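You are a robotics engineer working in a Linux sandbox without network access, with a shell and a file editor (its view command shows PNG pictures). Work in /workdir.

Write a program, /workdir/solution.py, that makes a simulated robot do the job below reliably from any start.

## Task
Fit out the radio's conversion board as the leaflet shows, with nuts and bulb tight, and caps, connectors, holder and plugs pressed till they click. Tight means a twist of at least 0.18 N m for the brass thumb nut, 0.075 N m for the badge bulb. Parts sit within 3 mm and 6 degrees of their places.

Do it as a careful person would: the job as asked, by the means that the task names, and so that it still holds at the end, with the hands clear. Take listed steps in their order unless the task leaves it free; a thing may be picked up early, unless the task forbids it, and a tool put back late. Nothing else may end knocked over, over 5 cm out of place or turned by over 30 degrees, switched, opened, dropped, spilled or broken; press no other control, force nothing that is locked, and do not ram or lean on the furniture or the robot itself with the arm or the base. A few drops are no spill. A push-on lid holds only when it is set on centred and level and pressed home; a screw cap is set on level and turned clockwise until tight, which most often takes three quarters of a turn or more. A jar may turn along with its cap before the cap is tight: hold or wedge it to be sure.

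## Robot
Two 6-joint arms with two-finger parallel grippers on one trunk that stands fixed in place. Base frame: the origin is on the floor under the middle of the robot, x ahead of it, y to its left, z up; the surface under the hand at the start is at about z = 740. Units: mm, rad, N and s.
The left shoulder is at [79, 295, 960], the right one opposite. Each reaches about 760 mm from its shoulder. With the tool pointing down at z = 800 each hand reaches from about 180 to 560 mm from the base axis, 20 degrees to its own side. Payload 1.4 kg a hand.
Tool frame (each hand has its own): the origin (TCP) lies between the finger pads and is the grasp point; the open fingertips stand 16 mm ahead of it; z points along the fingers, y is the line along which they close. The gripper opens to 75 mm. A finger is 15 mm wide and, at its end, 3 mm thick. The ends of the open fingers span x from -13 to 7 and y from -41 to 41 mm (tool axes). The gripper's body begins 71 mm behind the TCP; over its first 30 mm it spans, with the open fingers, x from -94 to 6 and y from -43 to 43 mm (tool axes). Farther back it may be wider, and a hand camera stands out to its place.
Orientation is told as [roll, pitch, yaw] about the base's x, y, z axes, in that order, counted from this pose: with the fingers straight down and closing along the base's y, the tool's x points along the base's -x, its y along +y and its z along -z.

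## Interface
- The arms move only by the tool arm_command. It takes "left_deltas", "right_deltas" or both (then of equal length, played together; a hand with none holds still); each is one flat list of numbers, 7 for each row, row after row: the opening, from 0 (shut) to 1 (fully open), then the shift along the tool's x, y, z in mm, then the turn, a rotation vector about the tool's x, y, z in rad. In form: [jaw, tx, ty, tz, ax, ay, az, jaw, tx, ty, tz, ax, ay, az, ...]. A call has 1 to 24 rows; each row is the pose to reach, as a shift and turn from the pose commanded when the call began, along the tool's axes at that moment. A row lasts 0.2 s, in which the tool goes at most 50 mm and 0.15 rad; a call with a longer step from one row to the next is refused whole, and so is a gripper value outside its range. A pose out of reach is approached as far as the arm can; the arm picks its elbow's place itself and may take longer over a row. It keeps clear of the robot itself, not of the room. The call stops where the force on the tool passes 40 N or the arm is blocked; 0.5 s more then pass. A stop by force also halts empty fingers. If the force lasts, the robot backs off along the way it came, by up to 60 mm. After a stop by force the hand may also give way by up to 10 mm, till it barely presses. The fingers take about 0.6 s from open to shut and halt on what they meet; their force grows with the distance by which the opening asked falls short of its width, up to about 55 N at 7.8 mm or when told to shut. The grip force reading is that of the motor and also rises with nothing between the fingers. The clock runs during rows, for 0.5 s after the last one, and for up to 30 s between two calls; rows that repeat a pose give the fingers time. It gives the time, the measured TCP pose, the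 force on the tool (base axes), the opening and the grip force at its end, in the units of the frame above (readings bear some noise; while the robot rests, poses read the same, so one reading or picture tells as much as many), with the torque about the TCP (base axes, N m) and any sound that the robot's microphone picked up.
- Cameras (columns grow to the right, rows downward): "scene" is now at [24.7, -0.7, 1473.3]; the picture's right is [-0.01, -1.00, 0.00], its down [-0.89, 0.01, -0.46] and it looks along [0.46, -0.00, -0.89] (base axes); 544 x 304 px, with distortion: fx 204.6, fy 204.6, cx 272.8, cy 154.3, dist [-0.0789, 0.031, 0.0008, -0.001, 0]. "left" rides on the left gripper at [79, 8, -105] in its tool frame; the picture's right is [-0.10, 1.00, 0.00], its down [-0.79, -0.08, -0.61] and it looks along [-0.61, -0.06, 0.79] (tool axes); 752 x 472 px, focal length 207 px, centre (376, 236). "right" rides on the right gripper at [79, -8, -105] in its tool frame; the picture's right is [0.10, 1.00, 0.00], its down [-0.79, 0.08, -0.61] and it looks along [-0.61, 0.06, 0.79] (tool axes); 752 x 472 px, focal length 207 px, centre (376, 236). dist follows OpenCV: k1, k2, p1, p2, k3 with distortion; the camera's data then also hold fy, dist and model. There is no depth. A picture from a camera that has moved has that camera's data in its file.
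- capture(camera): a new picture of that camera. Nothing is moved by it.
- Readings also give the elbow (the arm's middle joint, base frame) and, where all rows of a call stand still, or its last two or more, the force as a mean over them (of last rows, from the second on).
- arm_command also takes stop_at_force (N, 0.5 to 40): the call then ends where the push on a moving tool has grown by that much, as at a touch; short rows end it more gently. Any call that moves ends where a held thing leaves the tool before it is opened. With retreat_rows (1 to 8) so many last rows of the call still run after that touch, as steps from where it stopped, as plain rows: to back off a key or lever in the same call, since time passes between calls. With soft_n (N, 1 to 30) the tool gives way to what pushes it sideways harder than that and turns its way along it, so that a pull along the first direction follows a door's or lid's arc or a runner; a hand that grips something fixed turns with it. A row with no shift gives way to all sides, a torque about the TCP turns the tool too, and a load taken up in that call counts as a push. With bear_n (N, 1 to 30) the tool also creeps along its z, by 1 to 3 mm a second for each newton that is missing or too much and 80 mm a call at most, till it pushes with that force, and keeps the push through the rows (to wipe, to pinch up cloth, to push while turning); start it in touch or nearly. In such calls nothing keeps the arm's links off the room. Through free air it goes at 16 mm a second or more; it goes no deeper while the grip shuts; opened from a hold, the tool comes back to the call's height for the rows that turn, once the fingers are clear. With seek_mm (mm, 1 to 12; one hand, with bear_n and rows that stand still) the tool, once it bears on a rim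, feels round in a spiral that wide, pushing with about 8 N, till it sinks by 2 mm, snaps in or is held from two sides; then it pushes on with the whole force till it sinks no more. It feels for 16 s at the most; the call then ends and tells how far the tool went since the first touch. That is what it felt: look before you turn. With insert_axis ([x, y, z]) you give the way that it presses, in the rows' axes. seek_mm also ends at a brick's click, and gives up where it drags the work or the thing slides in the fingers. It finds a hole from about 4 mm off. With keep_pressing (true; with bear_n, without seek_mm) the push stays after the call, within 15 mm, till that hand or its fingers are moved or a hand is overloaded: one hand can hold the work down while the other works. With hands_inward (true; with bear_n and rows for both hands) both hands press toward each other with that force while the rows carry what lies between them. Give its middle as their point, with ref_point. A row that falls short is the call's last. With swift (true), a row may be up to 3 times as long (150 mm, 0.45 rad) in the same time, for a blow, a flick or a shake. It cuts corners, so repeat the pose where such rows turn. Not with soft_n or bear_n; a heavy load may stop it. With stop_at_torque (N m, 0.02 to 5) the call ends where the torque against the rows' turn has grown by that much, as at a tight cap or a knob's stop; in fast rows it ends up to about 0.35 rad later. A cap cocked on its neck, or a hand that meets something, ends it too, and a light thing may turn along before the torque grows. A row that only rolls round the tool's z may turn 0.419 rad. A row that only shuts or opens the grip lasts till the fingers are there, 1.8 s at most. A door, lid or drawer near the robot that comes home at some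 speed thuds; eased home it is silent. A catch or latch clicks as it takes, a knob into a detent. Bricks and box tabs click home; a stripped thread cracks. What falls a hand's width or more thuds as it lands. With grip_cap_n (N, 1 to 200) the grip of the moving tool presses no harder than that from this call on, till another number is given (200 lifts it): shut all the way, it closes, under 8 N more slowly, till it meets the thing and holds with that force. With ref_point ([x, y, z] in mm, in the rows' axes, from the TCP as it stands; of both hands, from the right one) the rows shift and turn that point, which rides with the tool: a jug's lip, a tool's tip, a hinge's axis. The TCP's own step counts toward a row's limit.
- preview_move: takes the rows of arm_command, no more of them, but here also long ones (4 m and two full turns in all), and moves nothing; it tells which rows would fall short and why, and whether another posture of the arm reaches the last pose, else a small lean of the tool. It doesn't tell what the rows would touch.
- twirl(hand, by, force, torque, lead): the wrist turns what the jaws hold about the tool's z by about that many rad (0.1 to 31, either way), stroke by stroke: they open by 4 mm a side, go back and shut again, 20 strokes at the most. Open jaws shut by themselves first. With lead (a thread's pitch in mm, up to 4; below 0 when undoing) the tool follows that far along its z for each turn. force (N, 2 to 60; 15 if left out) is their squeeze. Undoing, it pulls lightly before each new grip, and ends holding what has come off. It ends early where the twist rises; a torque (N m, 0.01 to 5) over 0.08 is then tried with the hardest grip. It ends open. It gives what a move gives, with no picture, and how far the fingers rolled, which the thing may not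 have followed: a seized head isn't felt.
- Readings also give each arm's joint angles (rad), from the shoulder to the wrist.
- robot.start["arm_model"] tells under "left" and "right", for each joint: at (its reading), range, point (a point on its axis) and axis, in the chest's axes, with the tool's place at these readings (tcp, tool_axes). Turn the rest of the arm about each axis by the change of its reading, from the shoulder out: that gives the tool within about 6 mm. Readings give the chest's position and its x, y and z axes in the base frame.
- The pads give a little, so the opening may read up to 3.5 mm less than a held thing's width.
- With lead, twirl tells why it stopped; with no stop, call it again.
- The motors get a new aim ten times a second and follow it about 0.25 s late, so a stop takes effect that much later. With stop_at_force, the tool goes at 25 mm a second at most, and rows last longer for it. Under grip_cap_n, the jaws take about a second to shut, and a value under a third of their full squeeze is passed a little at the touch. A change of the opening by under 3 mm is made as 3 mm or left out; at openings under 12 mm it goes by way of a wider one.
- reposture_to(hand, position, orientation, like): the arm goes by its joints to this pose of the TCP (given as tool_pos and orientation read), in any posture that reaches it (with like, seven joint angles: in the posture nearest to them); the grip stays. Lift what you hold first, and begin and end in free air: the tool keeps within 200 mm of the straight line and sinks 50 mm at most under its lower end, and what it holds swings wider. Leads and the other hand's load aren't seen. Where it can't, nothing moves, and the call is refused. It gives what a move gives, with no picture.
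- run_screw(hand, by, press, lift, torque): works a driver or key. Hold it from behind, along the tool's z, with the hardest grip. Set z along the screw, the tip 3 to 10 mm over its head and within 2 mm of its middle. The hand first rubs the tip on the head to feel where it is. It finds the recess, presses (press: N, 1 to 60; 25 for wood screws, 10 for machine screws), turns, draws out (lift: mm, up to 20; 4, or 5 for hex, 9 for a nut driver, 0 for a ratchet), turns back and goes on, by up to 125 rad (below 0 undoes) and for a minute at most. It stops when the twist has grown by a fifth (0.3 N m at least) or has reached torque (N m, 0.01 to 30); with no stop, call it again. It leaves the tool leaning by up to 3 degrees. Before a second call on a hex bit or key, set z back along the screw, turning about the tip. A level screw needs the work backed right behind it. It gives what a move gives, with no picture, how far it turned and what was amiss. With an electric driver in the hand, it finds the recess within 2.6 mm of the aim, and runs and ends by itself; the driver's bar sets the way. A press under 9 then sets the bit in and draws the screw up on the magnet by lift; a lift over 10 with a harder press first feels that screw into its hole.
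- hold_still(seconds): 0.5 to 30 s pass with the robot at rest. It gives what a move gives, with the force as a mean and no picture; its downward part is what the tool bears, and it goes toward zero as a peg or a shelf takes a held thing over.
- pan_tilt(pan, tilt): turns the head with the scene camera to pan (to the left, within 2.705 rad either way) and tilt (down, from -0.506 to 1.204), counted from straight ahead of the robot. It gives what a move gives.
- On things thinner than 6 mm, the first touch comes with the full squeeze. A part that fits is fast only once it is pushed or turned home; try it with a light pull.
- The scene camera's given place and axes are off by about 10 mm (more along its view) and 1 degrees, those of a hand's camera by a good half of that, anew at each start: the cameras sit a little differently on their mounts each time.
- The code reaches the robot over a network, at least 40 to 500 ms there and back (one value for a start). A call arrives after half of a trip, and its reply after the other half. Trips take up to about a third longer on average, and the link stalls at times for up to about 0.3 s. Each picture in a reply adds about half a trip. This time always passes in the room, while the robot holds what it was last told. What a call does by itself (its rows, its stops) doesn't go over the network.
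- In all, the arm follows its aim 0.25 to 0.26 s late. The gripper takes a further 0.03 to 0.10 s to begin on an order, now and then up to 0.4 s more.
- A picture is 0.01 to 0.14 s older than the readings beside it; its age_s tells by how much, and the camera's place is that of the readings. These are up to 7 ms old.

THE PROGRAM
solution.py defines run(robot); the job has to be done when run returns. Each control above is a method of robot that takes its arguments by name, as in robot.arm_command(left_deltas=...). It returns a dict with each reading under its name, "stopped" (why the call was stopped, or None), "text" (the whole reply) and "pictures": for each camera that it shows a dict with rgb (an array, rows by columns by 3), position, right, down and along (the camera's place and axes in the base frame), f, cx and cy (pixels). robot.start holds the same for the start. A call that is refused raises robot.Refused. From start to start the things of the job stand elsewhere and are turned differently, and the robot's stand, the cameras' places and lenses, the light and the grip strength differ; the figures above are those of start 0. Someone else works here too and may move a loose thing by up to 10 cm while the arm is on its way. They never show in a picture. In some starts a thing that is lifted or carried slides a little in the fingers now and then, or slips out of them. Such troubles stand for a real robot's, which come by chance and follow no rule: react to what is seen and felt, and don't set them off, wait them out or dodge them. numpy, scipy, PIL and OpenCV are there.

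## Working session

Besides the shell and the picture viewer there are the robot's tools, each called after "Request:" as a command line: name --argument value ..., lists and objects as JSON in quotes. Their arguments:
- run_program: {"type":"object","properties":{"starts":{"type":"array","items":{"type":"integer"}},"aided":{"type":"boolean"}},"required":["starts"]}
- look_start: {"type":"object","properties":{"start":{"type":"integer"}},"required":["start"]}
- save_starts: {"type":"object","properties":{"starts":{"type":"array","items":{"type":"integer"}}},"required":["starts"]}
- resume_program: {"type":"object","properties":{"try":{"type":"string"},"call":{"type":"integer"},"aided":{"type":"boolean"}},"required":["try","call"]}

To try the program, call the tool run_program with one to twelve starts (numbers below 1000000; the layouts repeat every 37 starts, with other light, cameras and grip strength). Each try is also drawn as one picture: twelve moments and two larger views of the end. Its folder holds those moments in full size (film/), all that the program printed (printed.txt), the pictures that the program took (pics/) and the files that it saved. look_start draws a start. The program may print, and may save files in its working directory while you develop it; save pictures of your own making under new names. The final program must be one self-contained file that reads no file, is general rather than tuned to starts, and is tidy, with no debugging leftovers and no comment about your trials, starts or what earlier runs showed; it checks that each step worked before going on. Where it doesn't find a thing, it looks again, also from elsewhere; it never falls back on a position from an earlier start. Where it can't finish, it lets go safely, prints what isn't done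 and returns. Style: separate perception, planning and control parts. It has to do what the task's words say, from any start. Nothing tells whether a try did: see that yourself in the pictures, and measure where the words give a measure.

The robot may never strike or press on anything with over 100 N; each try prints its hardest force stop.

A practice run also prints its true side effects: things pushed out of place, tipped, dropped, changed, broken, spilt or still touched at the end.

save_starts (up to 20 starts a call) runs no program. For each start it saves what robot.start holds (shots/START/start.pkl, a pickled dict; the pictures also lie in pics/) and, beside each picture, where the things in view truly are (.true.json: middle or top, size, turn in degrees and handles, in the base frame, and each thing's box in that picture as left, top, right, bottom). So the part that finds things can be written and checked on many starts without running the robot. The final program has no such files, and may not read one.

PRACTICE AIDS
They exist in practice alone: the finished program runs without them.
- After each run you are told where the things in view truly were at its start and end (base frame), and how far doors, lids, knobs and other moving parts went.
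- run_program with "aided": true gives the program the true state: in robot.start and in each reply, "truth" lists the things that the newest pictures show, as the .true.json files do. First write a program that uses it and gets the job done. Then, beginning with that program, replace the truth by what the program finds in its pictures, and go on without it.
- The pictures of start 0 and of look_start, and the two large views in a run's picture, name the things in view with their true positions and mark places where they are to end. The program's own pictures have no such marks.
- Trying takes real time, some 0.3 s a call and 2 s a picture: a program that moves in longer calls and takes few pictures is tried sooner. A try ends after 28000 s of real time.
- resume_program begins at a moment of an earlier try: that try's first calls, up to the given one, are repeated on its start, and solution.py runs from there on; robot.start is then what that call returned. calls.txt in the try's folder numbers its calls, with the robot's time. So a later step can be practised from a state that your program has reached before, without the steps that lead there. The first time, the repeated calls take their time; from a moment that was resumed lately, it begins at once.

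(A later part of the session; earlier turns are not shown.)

```bash
cd /workdir && cat src/f_planning.py src/g_control.py
```

```text
# ======================================================================================
# Planning
# ======================================================================================

class Trouble(Exception):
    """A step did not go as planned; it may be tried again."""


YAWS, TILTS = np.arange(24) * 15 * DEG, np.arange(-60, 71, 5) * DEG
PICK_PLAY, RELEASE_PLAY, STROKE_PLAY = 14.0, 7.0, 10.0  # how much wider than the part the fingers open
STROKE_STEP = 7.5 * DEG


@dataclass
class Grasps:
    """All ways to hold a kind: the tool's pose in the part's frame, width and cost."""
    tool: np.ndarray
    width: np.ndarray
    cost: np.ndarray


@cache
def grasps_of(kind):
    found = []
    for grip in kind.grips:
        balls = gripper_balls(grip.width + RELEASE_PLAY)
        for depth in np.arange(grip.depth, 14.1, 2)[:3]:
            for yaw in (np.array([0, 180]) + 90 * (grip.axis == "x")) * DEG:
                R = tool_axes(yaw, np.arange(-180, 180, 5) * DEG)
                tools = pose(R, grip.point - depth * R[:, :, 2])
                room = np.min([s.distance(apply(tools, balls[:, :3])) - balls[:, 3]
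                               for s in kind.solids if s.bulky], axis=(0, 2))
                cost = 0.04 * (depth - grip.depth) + 0.005 * abs(grip.point[0])
                found += [(tool, grip.width, cost) for tool in tools[room > 1]]
    return Grasps(*map(np.array, zip(*found)))


def spins(kind, M):
    """The poses in which a thing is the same as at M."""
    turns = kind.turns or (len(YAWS) if abs(M[2, 2]) > 0.7 else 1)
    return M @ pose(rot("z", np.arange(turns) * 2 * np.pi / turns))


def aligned(kind, M, like):
    """Of the poses in which a thing is the same as at M, the one next to `like`."""
    R = M[:3, :3].T @ like[:3, :3]
    spin = np.arctan2(R[1, 0] - R[0, 1], R[0, 0] + R[1, 1])
    if kind.turns:
        spin = np.round(spin * kind.turns / (2 * np.pi)) * 2 * np.pi / kind.turns
    return M @ pose(rot("z", spin))


def tilt_of(R):
    return np.arctan2(-R[..., 2, 0], -R[..., 2, 2])


def lowest(tools, balls):
    return (tools[..., 2, :3] @ balls[:, :3].T - balls[:, 3]).min(-1) + tools[..., 2, 3]


def line(A, B, step=12.0):
    """Poses on the straight way from A to B, without A."""
    move = untwist(B @ inv(A), A[:3, 3])
    n = int(max(norm(move[:3]), 200 * norm(move[3:])) / step) + 1
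    return np.array([twist(move * (i + 1) / n, A[:3, 3]) @ A for i in range(n)])


@dataclass
class Leg:
    """One pick and place; `start` and `end` are poses of the part, `grasp` the tool's in it."""
    arm: Arm
    grasp: np.ndarray
    width: float
    start: np.ndarray
    end: np.ndarray
    final: bool
    cost: float


class RimSearch:
    """Where an opening lies from where it was seen, given the spots at which it was missed."""
    SPOTS = np.mgrid[-6:6.1:0.5, -6:6.1:0.5].reshape(2, -1).T

    def __init__(self, capture, doubt):
        self.capture, self.aim = capture, np.zeros(2)
        self.odds = (1 + (self.SPOTS @ inv(1.5 * doubt + 0.8 * np.eye(2)) * self.SPOTS).sum(1) / 6) ** -4

    def _catches(self, at):
        return np.exp(-(norm(self.SPOTS - at, axis=-1) / self.capture) ** 3)

    def missed(self, at):
        self.odds *= 1 - 0.85 * self._catches(at)
        self.aim = self.SPOTS[(self._catches(self.SPOTS[:, None]) @ self.odds).argmax()]


class Planner:
    """Finds grasps, regrasps, viewpoints and paths in a scene."""
    FAR = 20.0      # clearances are not told apart beyond this

    def __init__(self, scene):
        self.scene, self.arms = scene, list(scene.arms.values())
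        self.dice, self.doubt = np.random.default_rng(0), 0.0

    def blur(self, shape):
        """Noise for costs, so that a way which has failed is not taken again and again."""
        return self.doubt * self.dice.random(shape)

    # ---- what the arms can do

    def clearance(self, tools, balls, but=()):
        """For each tool pose, how far the balls that it carries stay from all things."""
        centres = apply(tools, balls[:, :3])
        room = np.minimum((TRUNK.distance(centres) - balls[:, 3]).min(1), self.FAR)
        near = np.nonzero(centres[..., 2] - balls[:, 3] < TABLE + 105 + self.FAR)
        tall = np.nonzero(centres[..., 0] > self.scene.leaflet.pose[0, 3] - 80)
        for thing in self.scene.things:
            if thing in but or thing.held:
                continue
            which, ball = tall if thing.kind is LEAFLET else near
            points, radii = centres[which, ball], balls[ball, 3]
            close = (abs(points - thing.middle).max(1) < thing.kind.radius + radii + self.FAR)
            points, radii, which = apply(inv(thing.pose), points[close]), radii[close], which[close]
            for solid in thing.kind.solids:
                close = np.maximum(solid.low - points, points - solid.high).max(1) < radii + self.FAR
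                if solid.bulky and close.any():
                    np.minimum.at(room, which[close], solid.distance(points[close]) - radii[close])
        return room

    def costs(self, tools, gap, lift=0.0, but=(), margin=1.5, floor=TABLE + 1.0):
        """How awkward each tool pose is for either arm; infinite where it cannot be taken."""
        balls = gripper_balls(gap)
        room = np.array([np.minimum(arm.reach(tools)[1], arm.reach(shifted(tools, lift * UP))[1])
                         for arm in self.arms])
        usable = (room.max(0) > 0.04) & (lowest(tools, balls) > floor)
        free = np.zeros(len(tools))
        free[usable] = self.clearance(tools[usable], balls, but)
        cost = 0.4 * np.exp(-np.maximum(room, 0) / 0.1) + 0.6 * np.exp(-np.maximum(free - margin, 0) / 2.5)
        return np.where((room > 0.04) & (free > margin), cost, np.inf)

    def can_take(self, arm, tool, width, thing):
        """Whether the arm reaches a pose with the thing, and its fingers have room there."""
        return arm.reach(tool)[1] > -0.01 and self.clearance(tool[None], gripper_balls(width), [thing])[0] > -2

    # ---- getting a part from where it lies to its place

    def _holds(self, thing, poses, play, lift, tilt_cost):
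        """For each arm and grasp the least cost over some poses of the part, and which has it."""
        grasps = grasps_of(thing.kind)
        tools = poses[:, None] @ grasps.tool
        cost = np.full((2,) + tools.shape[:2], np.inf)
        level = (abs(tools[..., 2, 1]) < 0.2) & (abs(tilt_of(tools)) < TILTS[-1])
        for width in set(grasps.width):
            some = level & (grasps.width == width)
            cost[:, some] = np.maximum(*[self.costs(tools[some], width + p, lift, [thing]) for p in (0, play)])
        cost += tilt_cost * (tilt_of(tools) / (45 * DEG)) ** 2
        return cost.min(1), cost.argmin(1)

    def free_spots(self, thing):
        """Places on the bare mat with room for the thing, spread over the bench."""
        scene = self.scene
        bare = scene.mat.copy()
        points = np.dstack([scene.CELLS, np.full(bare.shape, TABLE)])
        for other in scene.things:
            local = apply(inv(other.pose), points + (other.middle[2] - TABLE) * UP)
            bare &= np.maximum(other.kind.low - local, local - other.kind.high).max(-1) > 3
        bare &= abs(scene.CELLS[..., 1] - scene.board.pose[1, 3]) < 440
        if thing.kind is PLUG:
            bare &= norm(points - scene.cord_end, axis=-1) < 210
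        room = ndimage.distance_transform_edt(np.pad(bare, 1))[1:-1, 1:-1] * scene.CELL
        spots = []
        while room.max() > thing.kind.radius + 14:
            spots.append(scene.CELLS[np.unravel_index(room.argmax(), room.shape)])
            room[norm(scene.CELLS - spots[-1], axis=-1) < 50] = 0
        return np.reshape(spots, (-1, 2))

    @staticmethod
    def _layings(kind):
        """Axes in which a part may be let go on the mat, with the rest that it then takes."""
        rests = [R for R in kind.rests if R is kind.rests[0] or R is UPRIGHT]
        layings = [(R, k, 0.0) for k, R in enumerate(rests)]
        for lean in np.arange(5 * DEG, kind.self_righting + 0.01, 5 * DEG) * (len(rests) - 1):
            layings += [(rot(grip.axis, way * lean), 1, 0.5 * (lean / kind.self_righting) ** 2)
                        for grip in kind.grips for way in (1, -1) if lean]
        return len(rests), *map(np.array, zip(*layings))

    def _stopovers(self, thing, spots, axes):
        """The cost of holding the part on the mat, by arm, spot, laying, yaw and grasp."""
        kind, grasps = thing.kind, grasps_of(thing.kind)
        tools = kind.resting(axes, (0, 0))[:, None] @ grasps.tool
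        gap = grasps.width.max() + PICK_PLAY
        usable = ((abs(tools[..., 2, 1]) < 0.01) & (abs(tilt_of(tools)) < 61 * DEG)
                  & (lowest(tools, gripper_balls(gap)) > TABLE + 1))
        height = np.median(tools[usable][:, 2, 3])
        grid = pose(tool_axes(YAWS[:, None], TILTS), np.c_[spots, np.full(len(spots), height)][:, None, None])
        table = self.costs(grid.reshape(-1, 4, 4), gap, 30, [thing], margin=3 + kind.radius / 4, floor=0)
        table = table.reshape((2,) + grid.shape[:3]).astype("f4") + 0.1 * TILTS.astype("f4") ** 2
        yaw = np.round(np.arctan2(-tools[..., 0, 1], tools[..., 1, 1]) / YAWS[1]).astype(int)
        tilt = abs(tilt_of(tools)[..., None] - TILTS).argmin(-1)
        cost = table[:, :, (yaw[:, None] + np.arange(len(YAWS))[:, None]) % len(YAWS), tilt[:, None]]
        return cost + np.where(usable, 0, np.inf).astype("f4")[:, None]

    def next_leg(self, thing, goal, spots):
        """The first leg of the cheapest way to the goal, over regrasps at the spots if need be."""
        kind, grasps = thing.kind, grasps_of(thing.kind)
        starts, goals = spins(kind, squared(thing)), spins(kind, goal)
        pick, start = self._holds(thing, starts, PICK_PLAY, 30, 0.1)
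        put, end = self._holds(thing, goals, RELEASE_PLAY, kind.entry + 12, kind.tilt_cost)
        own = 1 + grasps.cost + self.blur(pick.shape)
        onward = put
        if (pick + own + put).min() > 2.3 and len(spots):
            rests, axes, settles, risk = self._layings(kind)
            stop = self._stopovers(thing, spots, axes)
            for _ in range(3):
                value = (stop[:, :, :rests] + (own + onward).astype("f4")[:, None, None, None]).min((0, 4))
                if not kind.turns:
                    upright = axes[:rests, 2, 2] > 0.9
                    value[:, upright] = value[:, upright].min(-1, keepdims=True)
                via = stop + (value[:, settles] + risk[:, None]).astype("f4")[..., None]
                onward = np.minimum(put, via.min((1, 2, 3)))
        total = pick + own + onward
        a, g = np.unravel_index(total.argmin(), total.shape)
        if np.isinf(total[a, g]):
            raise Trouble(f"no way to take the {kind.name} to its place")
        final = put[a, g] <= onward[a, g]
        if final:
            there = goals[end[a, g]]
        else:
            spot, laying, yaw = np.unravel_index(via[a, ..., g].argmin(), via.shape[1:4])
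            there = kind.resting(rot("z", YAWS[yaw]) @ axes[laying], spots[spot])
        return Leg(self.arms[a], grasps.tool[g], grasps.width[g],
                   starts[start[a, g]], there, final, total[a, g])

    # ---- working on a part that is in its place

    def stroke(self, thing, seat):
        """An arm, the tool's poses in the seat's frame for one clockwise stroke, and the width."""
        grasps = grasps_of(thing.kind)
        tilts = tilt_of(grasps.tool)
        some = np.flatnonzero((abs(tilts) < 61 * DEG) & (grasps.tool[:, 1, 1] > 0.9))
        tools = pose(rot("z", -np.arange(0, 2 * np.pi - 0.01, STROKE_STEP)))[:, None] @ grasps.tool[some]
        width = grasps.width[0]
        cost = np.maximum(*[self.costs(seat @ tools.reshape(-1, 4, 4), width + play, 12, [thing])
                            for play in (0, STROKE_PLAY)]).reshape((2,) + tools.shape[:2])
        own = grasps.cost[some] + 0.5 * tilts[some] ** 2 + self.blur((2, 1, len(some)))
        best = np.inf, None
        for steps in (18, 15, 12, 9, 7, 5, 3, 2):
            total = sum(np.roll(cost, -k, 1) for k in range(steps + 1)) / (steps + 1) + own + 8 / steps
            a, first, g = np.unravel_index(total.argmin(), total.shape)
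            if total[a, first, g] < best[0]:
                best = total[a, first, g], (self.arms[a], np.roll(tools[:, g], -first, 0)[:steps + 1], width)
        if best[1] is None:
            raise Trouble(f"no way to turn the {thing.kind.name}")
        return best[1]

    def poke(self, thing, seat):
        """An arm, the tool's pose in the seat's frame with its shut fingers on top of the part,
        and the point of the tool that touches."""
        R = tool_axes(YAWS[:, None], TILTS).reshape(-1, 3, 3)
        tips = np.array([(FINGER_FRONT, 0, FINGER[0, 0]), (FINGER[0, 1], 0, FINGER[0, 0])])
        points = np.exp(-(R[:, 2] @ tips.T)) @ tips / np.exp(-(R[:, 2] @ tips.T)).sum(1, keepdims=True)
        tools = pose(R, thing.kind.high[2] * UP - (R @ points[..., None])[..., 0])
        cost = self.costs(seat @ tools, 0, 30, [thing]) + tilt_of(R) ** 2 + self.blur((2, len(R)))
        a, k = np.unravel_index(cost.argmin(), cost.shape)
        if np.isinf(cost[a, k]):
            raise Trouble(f"no way to press on the {thing.kind.name}")
        return self.arms[a], tools[k], points[k]

    # ---- looking and travelling

    def viewpoint(self, point, distance, arm=None, sight=-UP):
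        """An arm and a tool pose from which its camera sees the point along about `sight`."""
        rays = unit(np.array([(x, 0, 1) for x in (-0.3, -0.1, 0.12)]))
        R = tool_axes(YAWS[:, None], np.arange(-20, 51, 10) * DEG).reshape(-1, 1, 3, 3)
        reaches = np.array([1, 1.15, 1.35, 1.7, 2.2])[:, None, None]
        looks = (R @ rays[..., None])[..., 0] + 0 * reaches[..., None]
        tools = pose(R, point - looks * distance * reaches[..., None] - R @ CAMERA_AT).reshape(-1, 4, 4)
        cost = self.costs(tools, FULL_GAP, margin=12, floor=TABLE + 25)
        cost += (1.5 * np.log(reaches) + 1.5 * (1 - looks @ sight) + 0.15 * (rays[:, 0] + 0.3)).ravel()
        cost += self.blur(cost.shape)
        for row, other in zip(cost, self.arms):
            row += 0.06 * norm(other.reach(tools)[0] - other.q, axis=1) + (np.inf if arm not in (None, other) else 0)
        bodies = [t.body for t in self.scene.things if norm(t.middle - point) > 5]
        for index in np.argsort(cost, axis=None)[:200]:
            a, k = np.unravel_index(index, cost.shape)
            if np.isinf(cost[a, k]):
                break
            eye = apply(tools[k], CAMERA_AT)
            if cast(eye, unit(point - eye)[None], bodies)[0][0] > norm(point - eye) - 12:
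                return self.arms[a], tools[k]
        raise Trouble("no viewpoint")

    @staticmethod
    def raised(arm, M, balls, level):
        """M lifted till all balls are over the level, and drawn into reach if need be."""
        return arm.within_reach(shifted(M, max(level - lowest(M, balls), 0) * UP))

    def path(self, arm, target, balls):
        """Readings that lead the tool up, across over everything, and down to the target."""
        here = arm.pose
        for level in TABLE + np.array([45, 75, 110, 150, 200, 260]):
            tops = [self.raised(arm, M, balls, level) for M in (here, target)]
            if arm.reach(np.array(tops))[1].min() < 0:
                continue
            q0, q1 = (arm.joints_for(top) for top in tops)
            across = np.linspace(q0, q1, int(abs(q1 - q0).max() / 0.03) + 2)[1:]
            tools = np.array([arm.pose_at(q) for q in across])
            ends = self.clearance(np.array([here, target]), balls).min()
            if (lowest(tools, balls).min() > TABLE + 40
                    and self.clearance(tools, balls).min() > (14 if level < TABLE + 150 else min(ends, 8) - 1)):
                up, down = line(here, tops[0]), line(tops[1], target)
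                return [*map(arm.joints_for, up), *across, *map(arm.joints_for, down)]
        raise Trouble("no free path")


def squared(thing):
    """The pose of a thing with its small errors of lean taken out."""
    M = settled(thing.kind, thing.pose)
    return shifted(M, thing.middle - apply(M, thing.kind.middle))


# ======================================================================================
# Control: one hand
# ======================================================================================

class Hand:
    """Drives one arm so that its true tool, not its command, goes where it is sent."""
    STIFFNESS = np.array([370, 370, 370, 16, 16, 16]) * 1e3     # of the joints, N mm / rad
    ROW_SHIFT, ROW_TURN, ROWS = 42.0, 0.125, 22

    def __init__(self, robot, scene, arm):
        self.robot, self.scene, self.arm = robot, scene, arm
        self.aim, self.jaw, self.parked = self.told, 1.0, False
        self.held, self.leg = None, None
        self.force, self.moment, self.clicks = np.zeros(3), np.zeros(3), 0

    @property
    def told(self):
        return chain(self.arm.side, self.arm.q)[0]

    @property
    def balls(self):
        own = gripper_balls(max(self.arm.gap, self.jaw * FULL_GAP))
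        if self.held is None:
            return own
        points = apply(self.held.local, self.held.kind.hull)
        return np.vstack([own, np.c_[points, np.zeros(len(points))]])

    @property
    def parking(self):
        return pose(tool_axes(0.7 * self.arm.side, 0), (270, 480 * self.arm.side, 1000))

    def grips(self, width):
        return self.jaw == 0 and width - 4.5 < self.arm.gap < width + 1.5

    def _listen(self, reply):
        self.clicks += bool(re.search(r"heard:.*(snap|click)", reply["text"]))
        return reply

    def look(self):
        name = self.arm.name
        return self.scene.view_from(self.arm, self._listen(self.robot.capture(camera=name))["pictures"][name])

    def _send(self, aims, **options):
        """One call, a row for each aim. Tells whether a torque that was waited for ended it."""
        arm, rows = self.arm, []
        for aim in aims:
            rows += [self.jaw, *untwist(inv(self.aim) @ aim)]
        try:
            reply = self._listen(self.robot.arm_command(**{arm.name + "_deltas": list(map(float, rows))}, **options))
        except self.robot.Refused as refusal:
            raise Trouble(f"move refused: {refusal}")
        arm.moved_to(arm.told_pose(reply))
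        arm.gap, self.parked = reply[arm.name + "_finger_gap"], False
        self.force = np.array(reply.get(arm.name + "_mean force", reply[arm.name + "_force"]))
        self.moment = np.array(reply[arm.name + "_moment"])
        self.aim = self.told if reply["stopped"] else aims[-1]
        if reply["stopped"] and "torque grew" not in reply["stopped"]:
            raise Trouble(f"move stopped: {reply['stopped']}")
        return bool(reply["stopped"])

    def follow(self, readings, pace=1.0, trust=0.6, **options):
        """Runs through joint readings, easing in and out. The share `trust` of what the
        tool then falls short is made up for in all later moves."""
        readings = np.array([solve_joints(self.arm.side, self.aim)[0], *readings])
        tools = np.array([chain(self.arm.side, q)[0] for q in readings])
        steps = np.array([untwist(D) for D in inv(tools[:-1]) @ tools[1:]])
        rows = np.maximum(norm(steps[:, :3], axis=1) / self.ROW_SHIFT, norm(steps[:, 3:], axis=1) / self.ROW_TURN)
        along = np.r_[0, np.cumsum(np.maximum(rows, abs(np.diff(readings, axis=0)).max(1) / 0.2) + 1e-6)] / pace
        speeds = np.ones(int(along[-1] + 2.3) if along[-1] > 0.3 else 1)
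        speeds[[0, -1]] = 0.5, 0.2
        at = np.cumsum(speeds) / speeds.sum() * along[-1]
        route = np.array([np.interp(at, along, joint) for joint in readings.T]).T
        for part in np.array_split(route, (len(route) - 1) // self.ROWS + 1):
            if self._send([chain(self.arm.side, q)[0] for q in part], **options):
                return True
        self.aim = self.aim @ twist(trust * untwist(inv(self.aim) @ self.told))
        return False

    def trace(self, tools, pace, trust=0.0, **options):
        return self.follow([self.arm.joints_for(M) for M in tools], pace, trust, **options)

    def glide(self, target, pace=0.5, trust=0.6):
        """Takes the tool straight to the target."""
        self.trace(line(self.arm.pose, target), pace, trust)

    def rise(self, height, pace=0.4):
        """Lifts the tool, as straight as the arm's reach allows."""
        self.glide(self.arm.within_reach(shifted(self.arm.pose, height * UP)), pace)

    def withdraw(self):
        """Draws the open fingers back from a part, and up."""
        M = self.arm.pose
        self.glide(self.arm.within_reach(shifted(M, 16 * UP - 16 * M[:3, 2])), 0.4)

    def settle(self, target, point=(0, 0, 0), tolerance=1.1):
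        """Comes down on the target, and hops till a point of the tool frame is within the
        tolerance. Always arriving from above keeps the joints' friction the same."""
        for _ in range(4):
            miss = apply(target, point) - apply(self.arm.pose, point)
            if norm(miss * (1, 1, 0.7)) < tolerance:
                break
            self.trace([shifted(target, 5 * UP), target], 0.12, 0.6)

    def press(self, point, home, limit=28.0):
        """Pushes down at a point of the tool frame, harder and harder, till a click is heard;
        then it rests at the pose `home`. The push is shared out among the soft joints."""
        q, clicks = solve_joints(self.arm.side, self.aim)[0], self.clicks
        tool, points, axes = chain(self.arm.side, q)
        give = (np.cross(apply(tool, point) - points, -UP) * axes).sum(1) / self.STIFFNESS
        for push in np.arange(6, 62, 5):
            self._send([chain(self.arm.side, q + f * give)[0] for f in (push - 2.5, push, push, push)])
            if self.clicks > clicks or self.force[2] > limit:
                break
        self.follow([self.arm.joints_for(home) if self.clicks > clicks else q], 0.4, 0)
        return self.clicks > clicks

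    def open(self, gap):
        self.jaw = min(gap / FULL_GAP, 1.0)
        self._send([self.aim], grip_cap_n=200)

    def close(self, force):
        self.jaw = 0.0
        self._send([self.aim] * 2, grip_cap_n=force)
```

```bash
cd /workdir && cat src/h_skills.py src/i_job.py
```

```text
# ======================================================================================
# Control: handling parts
# ======================================================================================

class Fitter:
    """Looks, picks, lays, sets in, presses and screws with either hand."""
    PECKS = 8

    def __init__(self, robot):
        self.robot, self.scene = robot, Scene(robot.start)
        self.planner = Planner(self.scene)
        self.hands = {arm: Hand(robot, self.scene, arm) for arm in self.scene.arms.values()}
        self.finger_views = dict.fromkeys(self.hands, 0)

    # ---- travelling and looking

    def park(self, hand):
        if not hand.parked:
            hand.jaw = 1.0
            hand.follow(self.planner.path(hand.arm, hand.parking, hand.balls))
            hand.parked = True

    def travel(self, hand, target):
        for other in self.hands.values():
            if other is not hand:
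                self.park(other)
        hand.follow(self.planner.path(hand.arm, target, hand.balls))

    def come_over(self, hand, target):
        """Goes to target(), a pose on the board, after a look from above the board's fittings."""
        for _ in range(3):
            meant = target()
            self.travel(hand, self.planner.raised(hand.arm, meant, hand.balls, TABLE + STUD_TOP + 10))
            view = hand.look()
            seen = self.scene.track_board(view)
            if hand.held:
                self.scene.track_held(view, hand.held)
            if seen is False:
                raise Trouble("the board is not where it was")
            if norm(target()[:3, 3] - meant[:3, 3]) < 8:
                return hand.glide(target(), 0.4)
        raise Trouble("the board does not keep still")

    def observe(self, point, distance, arm=None, sight=-UP):
        arm, tool = self.planner.viewpoint(point, distance, arm, sight)
        hand = self.hands[arm]
        hand.jaw = 1.0
        self.travel(hand, tool)
        view = hand.look()
        if self.finger_views[arm] < 4:
            self.finger_views[arm] += bool(self.scene.track_fingers(view))
        return view

    def views_of(self, thing):
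        """Pictures of a thing: first from where a hand is, then from two sides."""
        hand = min(self.hands.values(), key=lambda h: norm(h.arm.pose[:3, 3] - thing.middle))
        yield hand.look()
        for side in (1, -1):
            yield self.observe(thing.middle, 110 + 1.5 * thing.kind.radius, sight=unit(np.array([0.3, 0.5 * side, -1])))

    def find_board(self):
        for hand in self.hands.values():
            if self.scene.board.known:
                self.park(hand)
            else:
                hand.follow([hand.arm.reach(hand.parking)[0]])
                hand.parked = True
        for pan, tilt in ((0, 1.0), (0.15, 0.85), (-0.15, 1.15)):
            self.robot.pan_tilt(pan=pan, tilt=tilt)
            if self.scene.overview(self.robot.capture(camera="scene")["pictures"]["scene"]):
                return
        raise Trouble("the board is not to be seen")

    def regain_board(self):
        """Looks for the board from above after it was missed, in the end with the head camera."""
        for side in (1, -1):
            sight = unit(np.array([0.35, 0.5 * side, -1]))
            if self.scene.track_board(self.observe(self.scene.board.middle, 290, sight=sight)):
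                return
        self.find_board()

    def _outlooks(self, arm):
        return self.scene.board.pose[:3, 3] + np.array(
            [(-130, 100, 0), (-90, 280, 0), (80, 280, 0), (-60, 400, 0)]) * (1, arm.side, 1)

    def explore(self):
        """Looks over the board and the whole mat with both hands."""
        scene = self.scene
        for arm in self.hands:
            for attempt in range(5):
                sight = unit(np.array([0.35, 0.5 * arm.side * (-1) ** attempt, -1]))
                if scene.track_board(self.observe(scene.board.middle, 270, arm, sight)) and attempt:
                    break
            for point in self._outlooks(arm):
                scene.survey(self.observe(point, 270, arm))

    def search(self, kind, near):
        """Looks from `near` outward till a loose thing of the kind is found."""
        around = near * (1, 1, 0) + TABLE * UP + np.array([(0, 0, 0), (-70, 0, 0), (40, 70, 0), (40, -70, 0)])
        farther = np.vstack([*map(self._outlooks, self.hands), self.scene.board.pose[:3, 3]])
        for point in [*around, *sorted(farther, key=lambda p: norm(p - near))]:
            with suppress(Trouble):
                self.scene.survey(self.observe(point, 180 if norm(point - near) < 100 else 250))
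            if self.scene.loose(kind):
                return
        raise Trouble(f"no {kind.name} is to be found")

    def inspect(self, thing):
        """Takes a close look from above, to be sure which way round a small part lies."""
        for distance in (100, 85):
            if thing.known and thing.grain > 0.62:
                self.scene.survey(self.observe(thing.middle, distance), 1.0)
        if not thing.known:
            raise Trouble(f"the {thing.kind.name} is not where it was")

    # ---- taking and leaving

    def pick(self, thing, leg):
        scene, hand, kind = self.scene, self.hands[leg.arm], thing.kind

        def grasp():
            return aligned(kind, squared(thing), leg.start) @ leg.grasp

        hand.jaw = (leg.width + PICK_PLAY) / FULL_GAP
        self.travel(hand, shifted(grasp(), 30 * UP))
        view = hand.look()
        scene.track_around(view, thing)
        if not (scene.track(view, thing, 0.5, 0.6, 12) or scene.track(view, thing, 3)):
            thing.known = False
            scene.survey(view)
            raise Trouble(f"the {kind.name} is not where it was")
        hand.glide(shifted(grasp(), 16 * UP))
        hand.glide(shifted(grasp(), 0.5 * UP), 0.25)
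        view = hand.look()
        scene.track_around(view, thing)
        scene.track(view, thing, 0.2)
        hand.settle(grasp(), tolerance=1.4)
        hand.close(kind.squeeze)
        leg.start = aligned(kind, squared(thing), leg.start)
        thing.hand_to(hand.arm)
        hand.held, hand.leg = thing, leg
        self._centre_in_fingers(hand)
        hand.rise(25)
        if not hand.grips(leg.width):
            raise Trouble(f"the {kind.name} is not held right")
        scene.track_held(hand.look(), thing)
        return hand

    @staticmethod
    def _centre_in_fingers(hand):
        thing, tool = hand.held, hand.arm.pose
        thing.loosen([0.4, 3, 0.4, 5 * DEG, 1 * DEG, 5 * DEG], tool[:3, :3])
        thing.constrain(tool @ inv(hand.leg.grasp), [99, 0.1, 99, 0.4 * DEG, 99, 0.4 * DEG], tool[:3, :3], hand.arm)

    @staticmethod
    def let_go(hand, host=None):
        hand.held.hand_to(host)
        hand.held = None
        hand.open(hand.arm.gap + RELEASE_PLAY + 1.5)
        hand.withdraw()

    def lay(self, hand, where):
        """Sets the held part down at a pose on the mat, and sees how it comes to rest."""
        scene, thing = self.scene, hand.held

        def tool(height):
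            level = where @ hand.leg.grasp
            part = level @ thing.local
            M = shifted(level, apply(where, thing.kind.middle) - apply(part, thing.kind.middle))
            under = min(apply(M @ thing.local, thing.kind.corners)[:, 2].min(), lowest(M, gripper_balls(hand.arm.gap)))
            return shifted(M, (height + scene.floor_under(M[:3, 3]) - under) * UP)

        self.travel(hand, tool(20))
        view = hand.look()
        scene.track_board(view)
        scene.track_held(view, thing)
        hand.glide(tool(4), 0.25)
        hand.glide(tool(0.3), 0.1)
        self.let_go(hand)
        thing.put(settled(thing.kind, thing.pose, scene.floor_under(thing.middle)),
                  [3, 3, 0.2, 0.6 * DEG, 0.6 * DEG, 6 * DEG])
        view = hand.look()
        if not scene.track(view, thing):
            thing.known = False
            scene.survey(view)

    def recover(self):
        """Gets both hands empty and clear, whatever went wrong."""
        for hand in self.hands.values():
            if hand.held and hand.arm.gap > 4:
                with suppress(Trouble):
                    hand.rise(hand.held.kind.entry + 8, 0.2)
                    self.lay(hand, hand.leg.start)
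            if hand.held:
                hand.held.forget()
                hand.held = None
            if not hand.parked:
                with suppress(Trouble):
                    hand.open(max(hand.arm.gap + RELEASE_PLAY, 20))
                    hand.glide(self.planner.raised(hand.arm, hand.arm.pose, hand.balls, TABLE + 50), 0.3)
        if self.scene.board_missed:
            with suppress(Trouble):
                self.regain_board()

    # ---- fitting

    def set_in(self, hand, place):
        """Lowers the held part into its place and lets go; tells whether it clicked. Where it
        lands on the rim, it is lifted and tried again where the opening most likely is."""
        thing, kind = hand.held, place.kind

        def tool(height, aside=(0, 0)):
            return shifted(aligned(kind, place.pose, hand.leg.end), (*aside, height)) @ inv(thing.local)

        def offset():
            return thing.pose[:3, 3] - place.pose[:3, 3]

        self.come_over(hand, lambda: tool(kind.entry + 12))
        self._sight(hand, place)
        search = RimSearch(kind.capture, thing.doubt(place.host, thing.pose[:3, 3])[:2, :2])
        for _ in range(self.PECKS):
            if not self.planner.can_take(hand.arm, tool(kind.stop), hand.leg.width, thing):
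                raise Trouble(f"the {kind.name} cannot be set in as it is held")
            hand.glide(tool(kind.entry + 3, search.aim), 0.15)
            self._sight(hand, place)
            hand.settle(tool(kind.entry + 3, search.aim), thing.local[:3, 3])
            clicks, tried = hand.clicks, offset()[:2]
            free_way = kind.entry - kind.stop
            hand.glide(tool(kind.entry - min(free_way + 2.5, 8), search.aim), 0.12, 0)
            if free_way < 3 or offset()[2] < kind.entry - min(5, 0.4 * kind.entry):
                if free_way > 7:
                    hand.glide(tool(kind.stop - 1.5, search.aim), 0.15, 0)
                if kind.clicks and hand.clicks == clicks:
                    hand.press(thing.local[:3, 3], tool(-1, search.aim))
                if hand.clicks == clicks:
                    self._sight(hand, place)
                if hand.clicks > clicks or offset()[2] < (1.5 if kind.clicks else kind.stop + 0.3 * free_way + 1):
                    place.part = thing
                    self.let_go(hand, place.host)
                    return hand.clicks > clicks
            search.missed(tried)
            hand.glide(tool(kind.entry + 7, search.aim), 0.2, 0)
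        raise Trouble(f"the {kind.name} does not go in")

    def _sight(self, hand, place):
        """Sees where the held part and its place are."""
        scene, view = self.scene, hand.look()
        seen = scene.track_board(view)
        for thing in scene.things:
            if thing.parent is scene.board and (thing.kind is AMP or thing is place.host):
                seen = scene.track(view, thing, 0.15, 0.45, 16) or scene.track(view, thing, 1) or seen
        if seen is False:
            raise Trouble("the board is not where it was")
        if not hand.grips(hand.leg.width):
            raise Trouble(f"the {place.kind.name} has slipped")
        scene.track_held(view, hand.held)

    def press_home(self, place):
        """Presses a part that stands in its place with the shut fingertips; True on a click."""
        thing = place.part
        arm, poke, point = self.planner.poke(thing, place.pose)
        hand = self.hands[arm]

        def tool(height):
            return shifted(place.pose @ poke, (thing.pose[2, 3] - place.pose[2, 3] + height) * UP)

        self.travel(hand, tool(30))
        hand.close(20)
        self.come_over(hand, lambda: tool(12))
        self.scene.track(hand.look(), thing)
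        hand.settle(tool(4), point)
        clicks = hand.clicks
        hand.glide(tool(-2), 0.1, 0)
        clicked = hand.clicks > clicks or hand.press(point, shifted(place.pose @ poke, -UP))
        hand.rise(25)
        return clicked

    def screw(self, place, turns):
        """Turns a part clockwise, stroke by stroke; True if it is tight within so many turns."""
        scene, thing, thread = self.scene, place.part, place.kind.thread
        arm, stroke, width = self.planner.stroke(thing, place.pose)
        hand, sweep = self.hands[arm], (len(stroke) - 1) * STROKE_STEP / (2 * np.pi)

        def tools(height=0.0):
            return shifted(place.pose @ stroke, (place.height + height) * UP)

        hand.jaw = (width + STROKE_PLAY) / FULL_GAP
        self.come_over(hand, lambda: tools(20)[0])
        goal, stops = place.turns + turns, 0
        for n in count():
            if n % 4 == 0:
                scene.track_board(hand.look())
                hand.glide(tools(3 if n else 8)[0], 0.2)
                hand.settle(tools()[0], tolerance=1.4)
            hand.close(thread.squeeze)
            if not hand.grips(width):
                raise Trouble(f"the {thing.kind.name} is not between the fingers")
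            stopped = hand.trace(tools(-0.7)[1:], 0.4 if stops else 1.0, stop_at_torque=thread.torque)
            reached = int(norm(tools()[:, :3, :3] - arm.pose[:3, :3], axis=(1, 2)).argmin())
            place.turns += sweep * reached / (len(stroke) - 1)
            stops = stops + 1 if stopped else 0
            hand.open(width + STROKE_PLAY)
            tight = stops >= 2 and reached <= 2 or stops >= 4
            if tight or place.turns >= goal and not stops:
                hand.rise(25)
                return tight
            hand.trace(tools()[reached::-1], 1.1)


# ======================================================================================
# The job
# ======================================================================================

@dataclass(eq=False)
class Place:
    """Where the leaflet wants a part: on the board, or on the part in another place."""
    kind: Kind
    on: object
    at: tuple
    part: Thing = None
    turns: float = 0.0      # how far the part has been screwed in
    fast: bool = False      # clicked home or screwed tight

    @property
    def host(self):
        return self.on.part if isinstance(self.on, Place) else self.on

    @property
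    def pose(self):
        return self.host.pose @ pose(p=self.at)

    @property
    def height(self):
        """How far over its seat the part should stand by now."""
        thread = self.kind.thread
        return max(self.kind.stop - self.turns * thread.pitch, 0) if thread else 0.0

    @property
    def done(self):
        return self.part is not None and (self.fast or not (self.kind.clicks or self.kind.thread))


def leaflet_steps(board):
    amp, holder = Place(AMP, board, (*AMP_AT, BOARD_TOP + 14)), Place(HOLDER, board, (*SEAT_AT, 16))
    posts = [AMP_AT + xy for xy in AMP_HOLES]
    return [*[Place(SPACER, board, (*xy, BOARD_TOP)) for xy in posts], amp,
            *[Place(CAP, board, (*xy, BOARD_TOP + 14 + PCB)) for xy in posts],
            *[Place(TERMINAL, amp, (*xy, PCB)) for xy in SOCKETS_AT],
            Place(SUPPLY, board, (*TRAY_AT, BOARD_TOP)), Place(BAR, board, (*TRAY_AT, BOARD_TOP + 32)),
            *[Place(NUT, board, (*xy, BOARD_TOP + 44)) for xy in STUDS_AT],
            Place(PLUG, amp, (*JACK_AT, 4)),
            *[Place(LEVER, board, (*xy, BOARD_TOP)) for xy in CLIPS_AT],
            holder, Place(BULB, holder, (0, 0, 27))]


class Job:
    """Works through the leaflet."""
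    TRIES = 8

    def __init__(self, robot):
        self.fitter = Fitter(robot)
        self.scene, self.planner = self.fitter.scene, self.fitter.planner
        self.places = leaflet_steps(self.scene.board)

    def attempt(self, action, *args):
        """Does a step; after trouble, gets the hands clear and tries it another way."""
        for n in range(self.TRIES):
            self.planner.doubt = 0.15 * n
            try:
                return action(*args)
            except Trouble:
                self.fitter.recover()
                if n == self.TRIES - 1:
                    raise

    def choose(self, place):
        """A loose part for the place; it is looked for if none is known."""
        kind, scene = place.kind, self.scene
        if not scene.loose(kind):
            lost = [t.middle for t in scene.parts if t.kind is kind and not t.known]
            self.fitter.search(kind, scene.cord_end if kind is PLUG else [*lost, place.pose[:3, 3]][0])
        return min(scene.loose(kind),
                   key=lambda t: norm(t.middle - place.pose[:3, 3]) / 1000 + 2 * self.planner.blur(()))

    def fetch(self, place):
        """Gives a hand that holds a part as the place needs it."""
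        thing = self.choose(place)
        for _ in range(5):
            if thing.kind in (CAP, TERMINAL):
                self.fitter.inspect(thing)
            leg = self.planner.next_leg(thing, place.pose, self.planner.free_spots(thing))
            hand = self.fitter.pick(thing, leg)
            if leg.final:
                return hand
            self.fitter.lay(hand, leg.end)
            if not thing.loose:
                thing = self.choose(place)
        raise Trouble(f"the {place.kind.name} cannot be turned the right way")

    def confirm(self, place):
        """Checks by sight that the part stands in its place."""
        thing, kind, scene = place.part, place.kind, self.scene
        for view in self.fitter.views_of(thing):
            scene.track_board(view)
            seat = shifted(aligned(kind, place.pose, thing.pose), place.height * UP)
            thing.put(seat, [1, 1, 2, DEG, DEG, DEG], place.host)
            seen = scene.track(view, thing, share=0.4)
            if seen and abs(thing.middle - apply(seat, kind.middle)).max() < 2.8 or place.fast:
                return
        place.part, place.turns = None, 0.0
        thing.forget()
        raise Trouble(f"the {kind.name} is not in its place")

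    def fit(self, place):
        if place.part is None:
            place.fast = self.fitter.set_in(self.fetch(place), place)
        self.confirm(place)
        if place.kind.clicks and not place.fast:
            place.fast = self.fitter.press_home(place)
            if not place.fast:
                raise Trouble(f"the {place.kind.name} does not click")

    def run_down(self, place):
        """Screws a nut down to just over the bar, which would tip if it were clamped at one end."""
        self.fitter.screw(place, (place.height - 1.3) / place.kind.thread.pitch)

    def tighten(self, place):
        place.fast = self.fitter.screw(place, place.height / place.kind.thread.pitch + 3)
        if not place.fast:
            raise Trouble(f"the {place.kind.name} does not get tight")

    def steps(self):
        nuts = [p for p in self.places if p.kind is NUT]
        for place in self.places:
            yield self.fit, place
            if place is nuts[0]:
                yield self.run_down, place
            elif place.kind.thread:
                yield self.tighten, place
            if place is nuts[1]:
                yield from ((self.tighten, nut) for nut in nuts)

    def run(self):
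        try:
            self.attempt(self.fitter.find_board)
            self.attempt(self.fitter.explore)
            for action, place in self.steps():
                self.attempt(action, place)
        except Trouble as trouble:
            print(f"Stopped: {trouble}.")
        for hand in self.fitter.hands.values():
            with suppress(Trouble):
                self.fitter.park(hand)
        left = [place.kind.name for place in self.places if not place.done]
        print(f"Not done: {', '.join(left)}." if left else "The board is fitted out.")


def run(robot):
    Job(robot).run()
```

```bash
cd /workdir && cat dev/harness.py dev/lg.sh dev/ed.py dev/sv.py build.sh solution.py; ls dev runs shots
```

```text
"""dev wrapper: logging, checkpoints"""
import sys,os,time,pickle,inspect
sys.path.insert(0,'/workdir/dev')
import prog,pk
from prog import *
np.set_printoptions(precision=2,suppress=True,linewidth=200)
LOG=open('log.txt','w',buffering=1)
def log(*a): print(*a,file=LOG)
class Rob:
    IS_ROBOT=1
    def __init__(s,robot,n=0): s.r=robot; s.n=n; s.start=robot.start; s.Refused=robot.Refused; s.last=robot.start; s.recs=[]
    def __getattr__(s,name):
        def f(**kw):
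            who=[fr.function for fr in inspect.stack(0)[1:11] if fr.function not in('_send','w','run','f','follow','trace','attempt','_listen','act')]
            try: r=getattr(s.r,name)(**kw)
            except s.Refused as e: s.n+=1; log(s.n,name,'REFUSED',e); raise
            s.n+=1; s.last=r; h='left' if 'left_deltas' in kw or kw.get('hand')=='left' else 'right'
            if name in('arm_command','twirl'):
                extra=[l for l in r['text'].split('\n') if not l.startswith(('left_','right_','chest','head','clock','left joints','right joints'))]
                log(s.n,f"{r['clock']:.0f}s",h[0],'<'.join(who[:3]),len(kw.get(h+'_deltas',[]))//7,np.array(r[h+'_tool_pos']),'F',np.array(r.get(h+'_mean force',r[h+'_force'])),'M',np.array(r[h+'_moment']),'gap',r[h+'_finger_gap'],r[h+'_grip_force'],*extra)
            else: log(s.n,name,kw,'<'.join(who[1:4]))
            if 'truth' in r: s.truth=r['truth']
            return r
        return f
def wrap(cls,name,after):
    g=getattr(cls,name)
    def w(*a,**k):
        r=g(*a,**k); after(r,*a,**k); return r
    setattr(cls,name,w)
D=np.array([1,1,1,1/DEG,1/DEG,1/DEG])
_ms=Scene.measure
def measure(sc,v,t,*a,**k):
    f,ad=_ms(sc,v,t,*a,**k); fs=[fr.function for fr in inspect.stack(0)[1:4]]
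    if not f or 'survey' in fs[:2] or '_settle' in fs or fs[1]=='track_around': return f,ad
    log('      fit',t.kind.name,f.count,f'{f.share:.2f} {f.surprise:.0f}',(f.move*D).round(1))
    def adopt():
        if fs[0]=='track_held' and a: log('      SLID'); STAT.append('~')
        return ad()
    return f,adopt
Scene.measure=measure
def _look(v,h):
    v.n=h.robot.n; h.robot.view=v
    os.makedirs('st',exist_ok=True)
    pickle.dump(dict(cam=v.camera,arm=h.arm.name,tool=h.arm.pose,gap=h.arm.gap,things=[(t.kind.name,t.pose,isinstance(t.parent,Arm)) for t in h.scene.things],f=v.f,c=v.centre),open(f'st/{v.n}.pkl','wb'))
    cv2.imwrite(f'st/{v.n}.jpg',(np.exp(v.log)-20).clip(0,255).astype('u1')[...,::-1],[cv2.IMWRITE_JPEG_QUALITY,97,cv2.IMWRITE_JPEG_SAMPLING_FACTOR,cv2.IMWRITE_JPEG_SAMPLING_FACTOR_444])
wrap(Hand,'look',_look)
def desc(T): return f'yaw {np.arctan2(-T[0,1],T[1,1])/DEG:.0f} tilt {tilt_of(T)/DEG:.0f}'
wrap(Planner,'next_leg',lambda l,p,t,*a,**k: log('  LEG',t.kind.name,t.middle.round(),l.arm.name,f'cost {l.cost:.1f}',desc(l.start@l.grasp),'->',desc(l.end@l.grasp),'final' if l.final else l.end[:3,3].round(),'width',l.width))
def ck(job,rob): pk.save(job,f'ck{rob.n}.pkl'); log('CHECKPOINT',rob.n)
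def resume(robot,path):
    rob=Rob(robot,int(path.split('ck')[-1].split('.')[0])); return pk.load('/workdir/runs/'+path,rob),rob


CUR=[None]
def where(place,th): return untwist(inv(aligned(th.kind,place.pose,th.pose))@th.pose)*D
def _wh(r,h,*a,**k):
    p=CUR[0]
    if p is not None and h.held is not None and h.held.kind is p.kind and norm(h.held.pose[:3,3]-p.pose[:3,3])<45: log('      at',where(p,h.held).round(1))
wrap(Hand,'_send',_wh)
wrap(Fitter,'_sight',lambda r,f,h,p: log('      seen',where(p,h.held).round(1),'slid',(untwist(h.held.local@h.leg.grasp,h.held.local[:3,3])*D)[[0,2,4]].round(1),'sd',np.sqrt(np.linalg.eigvalsh(h.held.doubt(p.host,h.held.pose[:3,3])[:2,:2])).round(1)))
wrap(RimSearch,'missed',lambda r,s,at: (log('   MISSED',at,'next',s.aim),STAT.append('m')))
wrap(Job,'confirm',lambda r,j,p: log('   RESTS',where(p,p.part)))
wrap(Planner,'stroke',lambda r,*a: log('  STROKE',r[0].name,len(r[1]),desc(a[2]@r[1][0])))
wrap(Fitter,'screw',lambda r,f,p,n: (log('   SCREWED',r,round(p.turns,2)),STAT.append(f'{p.turns:.2f}')))
wrap(Fitter,'press_home',lambda r,f,p: (log('   POKED',r),STAT.append(f'poke{r:d}')))
wrap(Fitter,'lay',lambda *a: STAT.append('l'))
wrap(Fitter,'search',lambda *a: STAT.append('s'))
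STAT=[]; SUM=open('sum.txt','w',buffering=1)
_att=Job.attempt
def attempt(job,action,*args):
    rob=job.fitter.robot; p=args[0] if args else None; CUR[0]=p; name=action.__name__+(f' {job.places.index(p)} {p.kind.name}' if p else ''); n0=rob.n; STAT.clear()
    log('STEP',name)
    def act(*a):
        try: return action(*a)
        except Trouble as t: log('   TROUBLE',t); STAT.append(f'[{rob.n}: {str(t)[:70]}]'); raise
    try: return _att(job,act,*args)
    finally:
        print(name,n0,*STAT,file=SUM); ck(job,rob)
Job.attempt=attempt
def start(): return int(os.getcwd().split('start')[-1])
def do(job,which,first=True):
    try:
        if first: job.attempt(job.fitter.find_board); job.attempt(job.fitter.explore); log('missing',[k.name for k in job.scene.missing()])
        for action,p in job.steps():
            if job.places.index(p) in which and not (p.done and not p.kind.thread): job.attempt(action,p)
    except Trouble as t: print('stopped',t)
    for h in job.fitter.hands.values(): job.fitter.park(h)
    print('cpu',round(time.process_time()),file=SUM)
#!/bin/bash
# lg.sh RUN from to : compact log between two call numbers
awk -v a=$2 -v b=$3 '/^[0-9]+ /{n=$1} n>=a&&n<=b' /workdir/runs/$1*/log.txt | grep -v "^[0-9]* capture" | sed -E 's/array\(//; s/ +/ /g; s/<fit\b//; s/<set_in//; s/, +/ /g; s/ M \[[^]]*\]/ /;s/\[ /[/g' | cut -c1-${4:-150}
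def sub(f,*pairs):
    f='/workdir/'+f; s=open(f).read()
    for a,b in pairs:
        assert s.count(a)>=1,(f,a); s=s.replace(a,b)
    open(f,'w').write(s)
"""sv.py RUN n n n ... [span] : crops round the TCP, plain and with the believed edges"""
import sys,pickle,glob
from prog import *
from vw import grid,gam
import pk
def load(run,n):
    d=glob.glob(f'/workdir/runs/{run}*')[0]; s=pickle.load(open(f'{d}/st/{n}.pkl','rb')); im=cv2.imread(f'{d}/st/{n}.jpg')
    v=View.__new__(View); v.camera,v.dist,v.f,v.centre,v.size=s['cam'],None,s['f'],s['c'],np.array(im.shape[1::-1]); v.log=log_colour(im[...,::-1]); return s,im,v
def panel(run,n,span=44,size=330,at=None,dots=True):
    s,im,v=load(run,n); bodies=[(pk.KN[k].solids,M) for k,M,h in s['things']]; g=gripper_bodies(s['tool'],s['gap'])
    c=v.project(apply(s['tool'],(0,0,12)) if at is None else at); z=size/(2*span)
    A=np.array([[-z,0,size/2+z*(c[0]-.5)],[0,-z,size/2+z*(c[1]-.5)]]); a=gam(cv2.warpAffine(im,A,(size,size),flags=cv2.INTER_CUBIC),.7); b=a.copy(); al=bodies+g
    for i in range(len(al)):
        e=Edges.__new__(Edges); e.view=v; P,_=e._visible_points([al[i]]+al[:i]+al[i+1:])
        if len(P):
            for p in (v.project(P)-.5)@A[:,:2].T+A[:,2]: cv2.circle(b,tuple(np.round(p*16).astype(int).tolist()),18,(0,255,255) if i>=len(bodies) else (0,0,255) if s['things'][i][2] else (0,255,0),-1,cv2.LINE_AA,4)
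    cv2.putText(a,str(n),(4,16),0,.55,(255,255,255),1); return np.vstack([a,b]) if dots else a
if __name__=='__main__':
    a=sys.argv[2:]; span=[float(x[1:]) for x in a if x[0]=='s'] or [44]; ns=[x for x in a if x.isdigit()]
    cv2.imwrite('/workdir/v/a.png',grid([panel(sys.argv[1],n,span[0],dots='p' not in a) for n in ns],4))
#!/bin/bash
cd /workdir && cat src/?_*.py > dev/prog.py
import sys; sys.path.insert(0,'/workdir/dev')
from harness import *
def run(robot):
    Job.TRIES=3
    do(Job(Rob(robot)),[(0,1,2,3,4,5,6,9,10),(11,12,13,14),(16,17,18,19)][start()//37])
dev:
__pycache__
b1.pkl
b2.pkl
board0.pkl
cal9.pkl
caps.pkl
dims.py
ed.py
fing.pkl
harness.py
held.pkl
kin.py
lg.sh
obs0.pkl
p1.py
p2.py
p3.py
p4.py
p5.py
p6.py
p7.py
pk.py
prog.py
sc0.pkl
sc1.pkl
sc12.pkl
sc14.pkl
sc17.pkl
sc18.pkl
sc3.pkl
sc4.pkl
sc6.pkl
sc9.pkl
sd.py
self.pkl
sv.py
sz.py
t1.py
t10.py
t11.py
t12.py
t13.py
t14.py
t15.py
t2.py
t3.py
t4.py
t5.py
t6.py
t7.py
t8.py
t9.py
u1.py
u2.py
u3.py
u4.py
u5.py
vis.py
vw.py
w1.py
w10.py
w11.py
w12.py
w13.py
w14.py
w15.py
w16.py
w17.py
w2.py
w3.py
w4.py
w5.py
w6.py
w7.py
w8.py
w9.py
x1.py
x2.py
x3.py
x4.py
x5.py

runs:
002_start1
003_start0
004_start0
005_start0
006_start0
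007_start0
008_start0
009_start0
009_start1
009_start12
009_start14
009_start17
009_start18
009_start3
009_start4
009_start6
009_start9
010_start0
010_start1
010_start3
011_start0
012_start0
013_start0
014_start0
015_start0
016_start0
016_start1
017_start0
017_start37
017_start74
018_start37
019_start74
020_start37
021_start37
022_start37
023_start0
023_start37
023_start74
024_start0
024_start111
024_start37
024_start74
025_start0
025_start1
025_start37
025_start38
025_start74
025_start75

shots:
0
1
10
11
12
13
14
15
16
17
18
19
2
3
4
5
6
7
8
9
```

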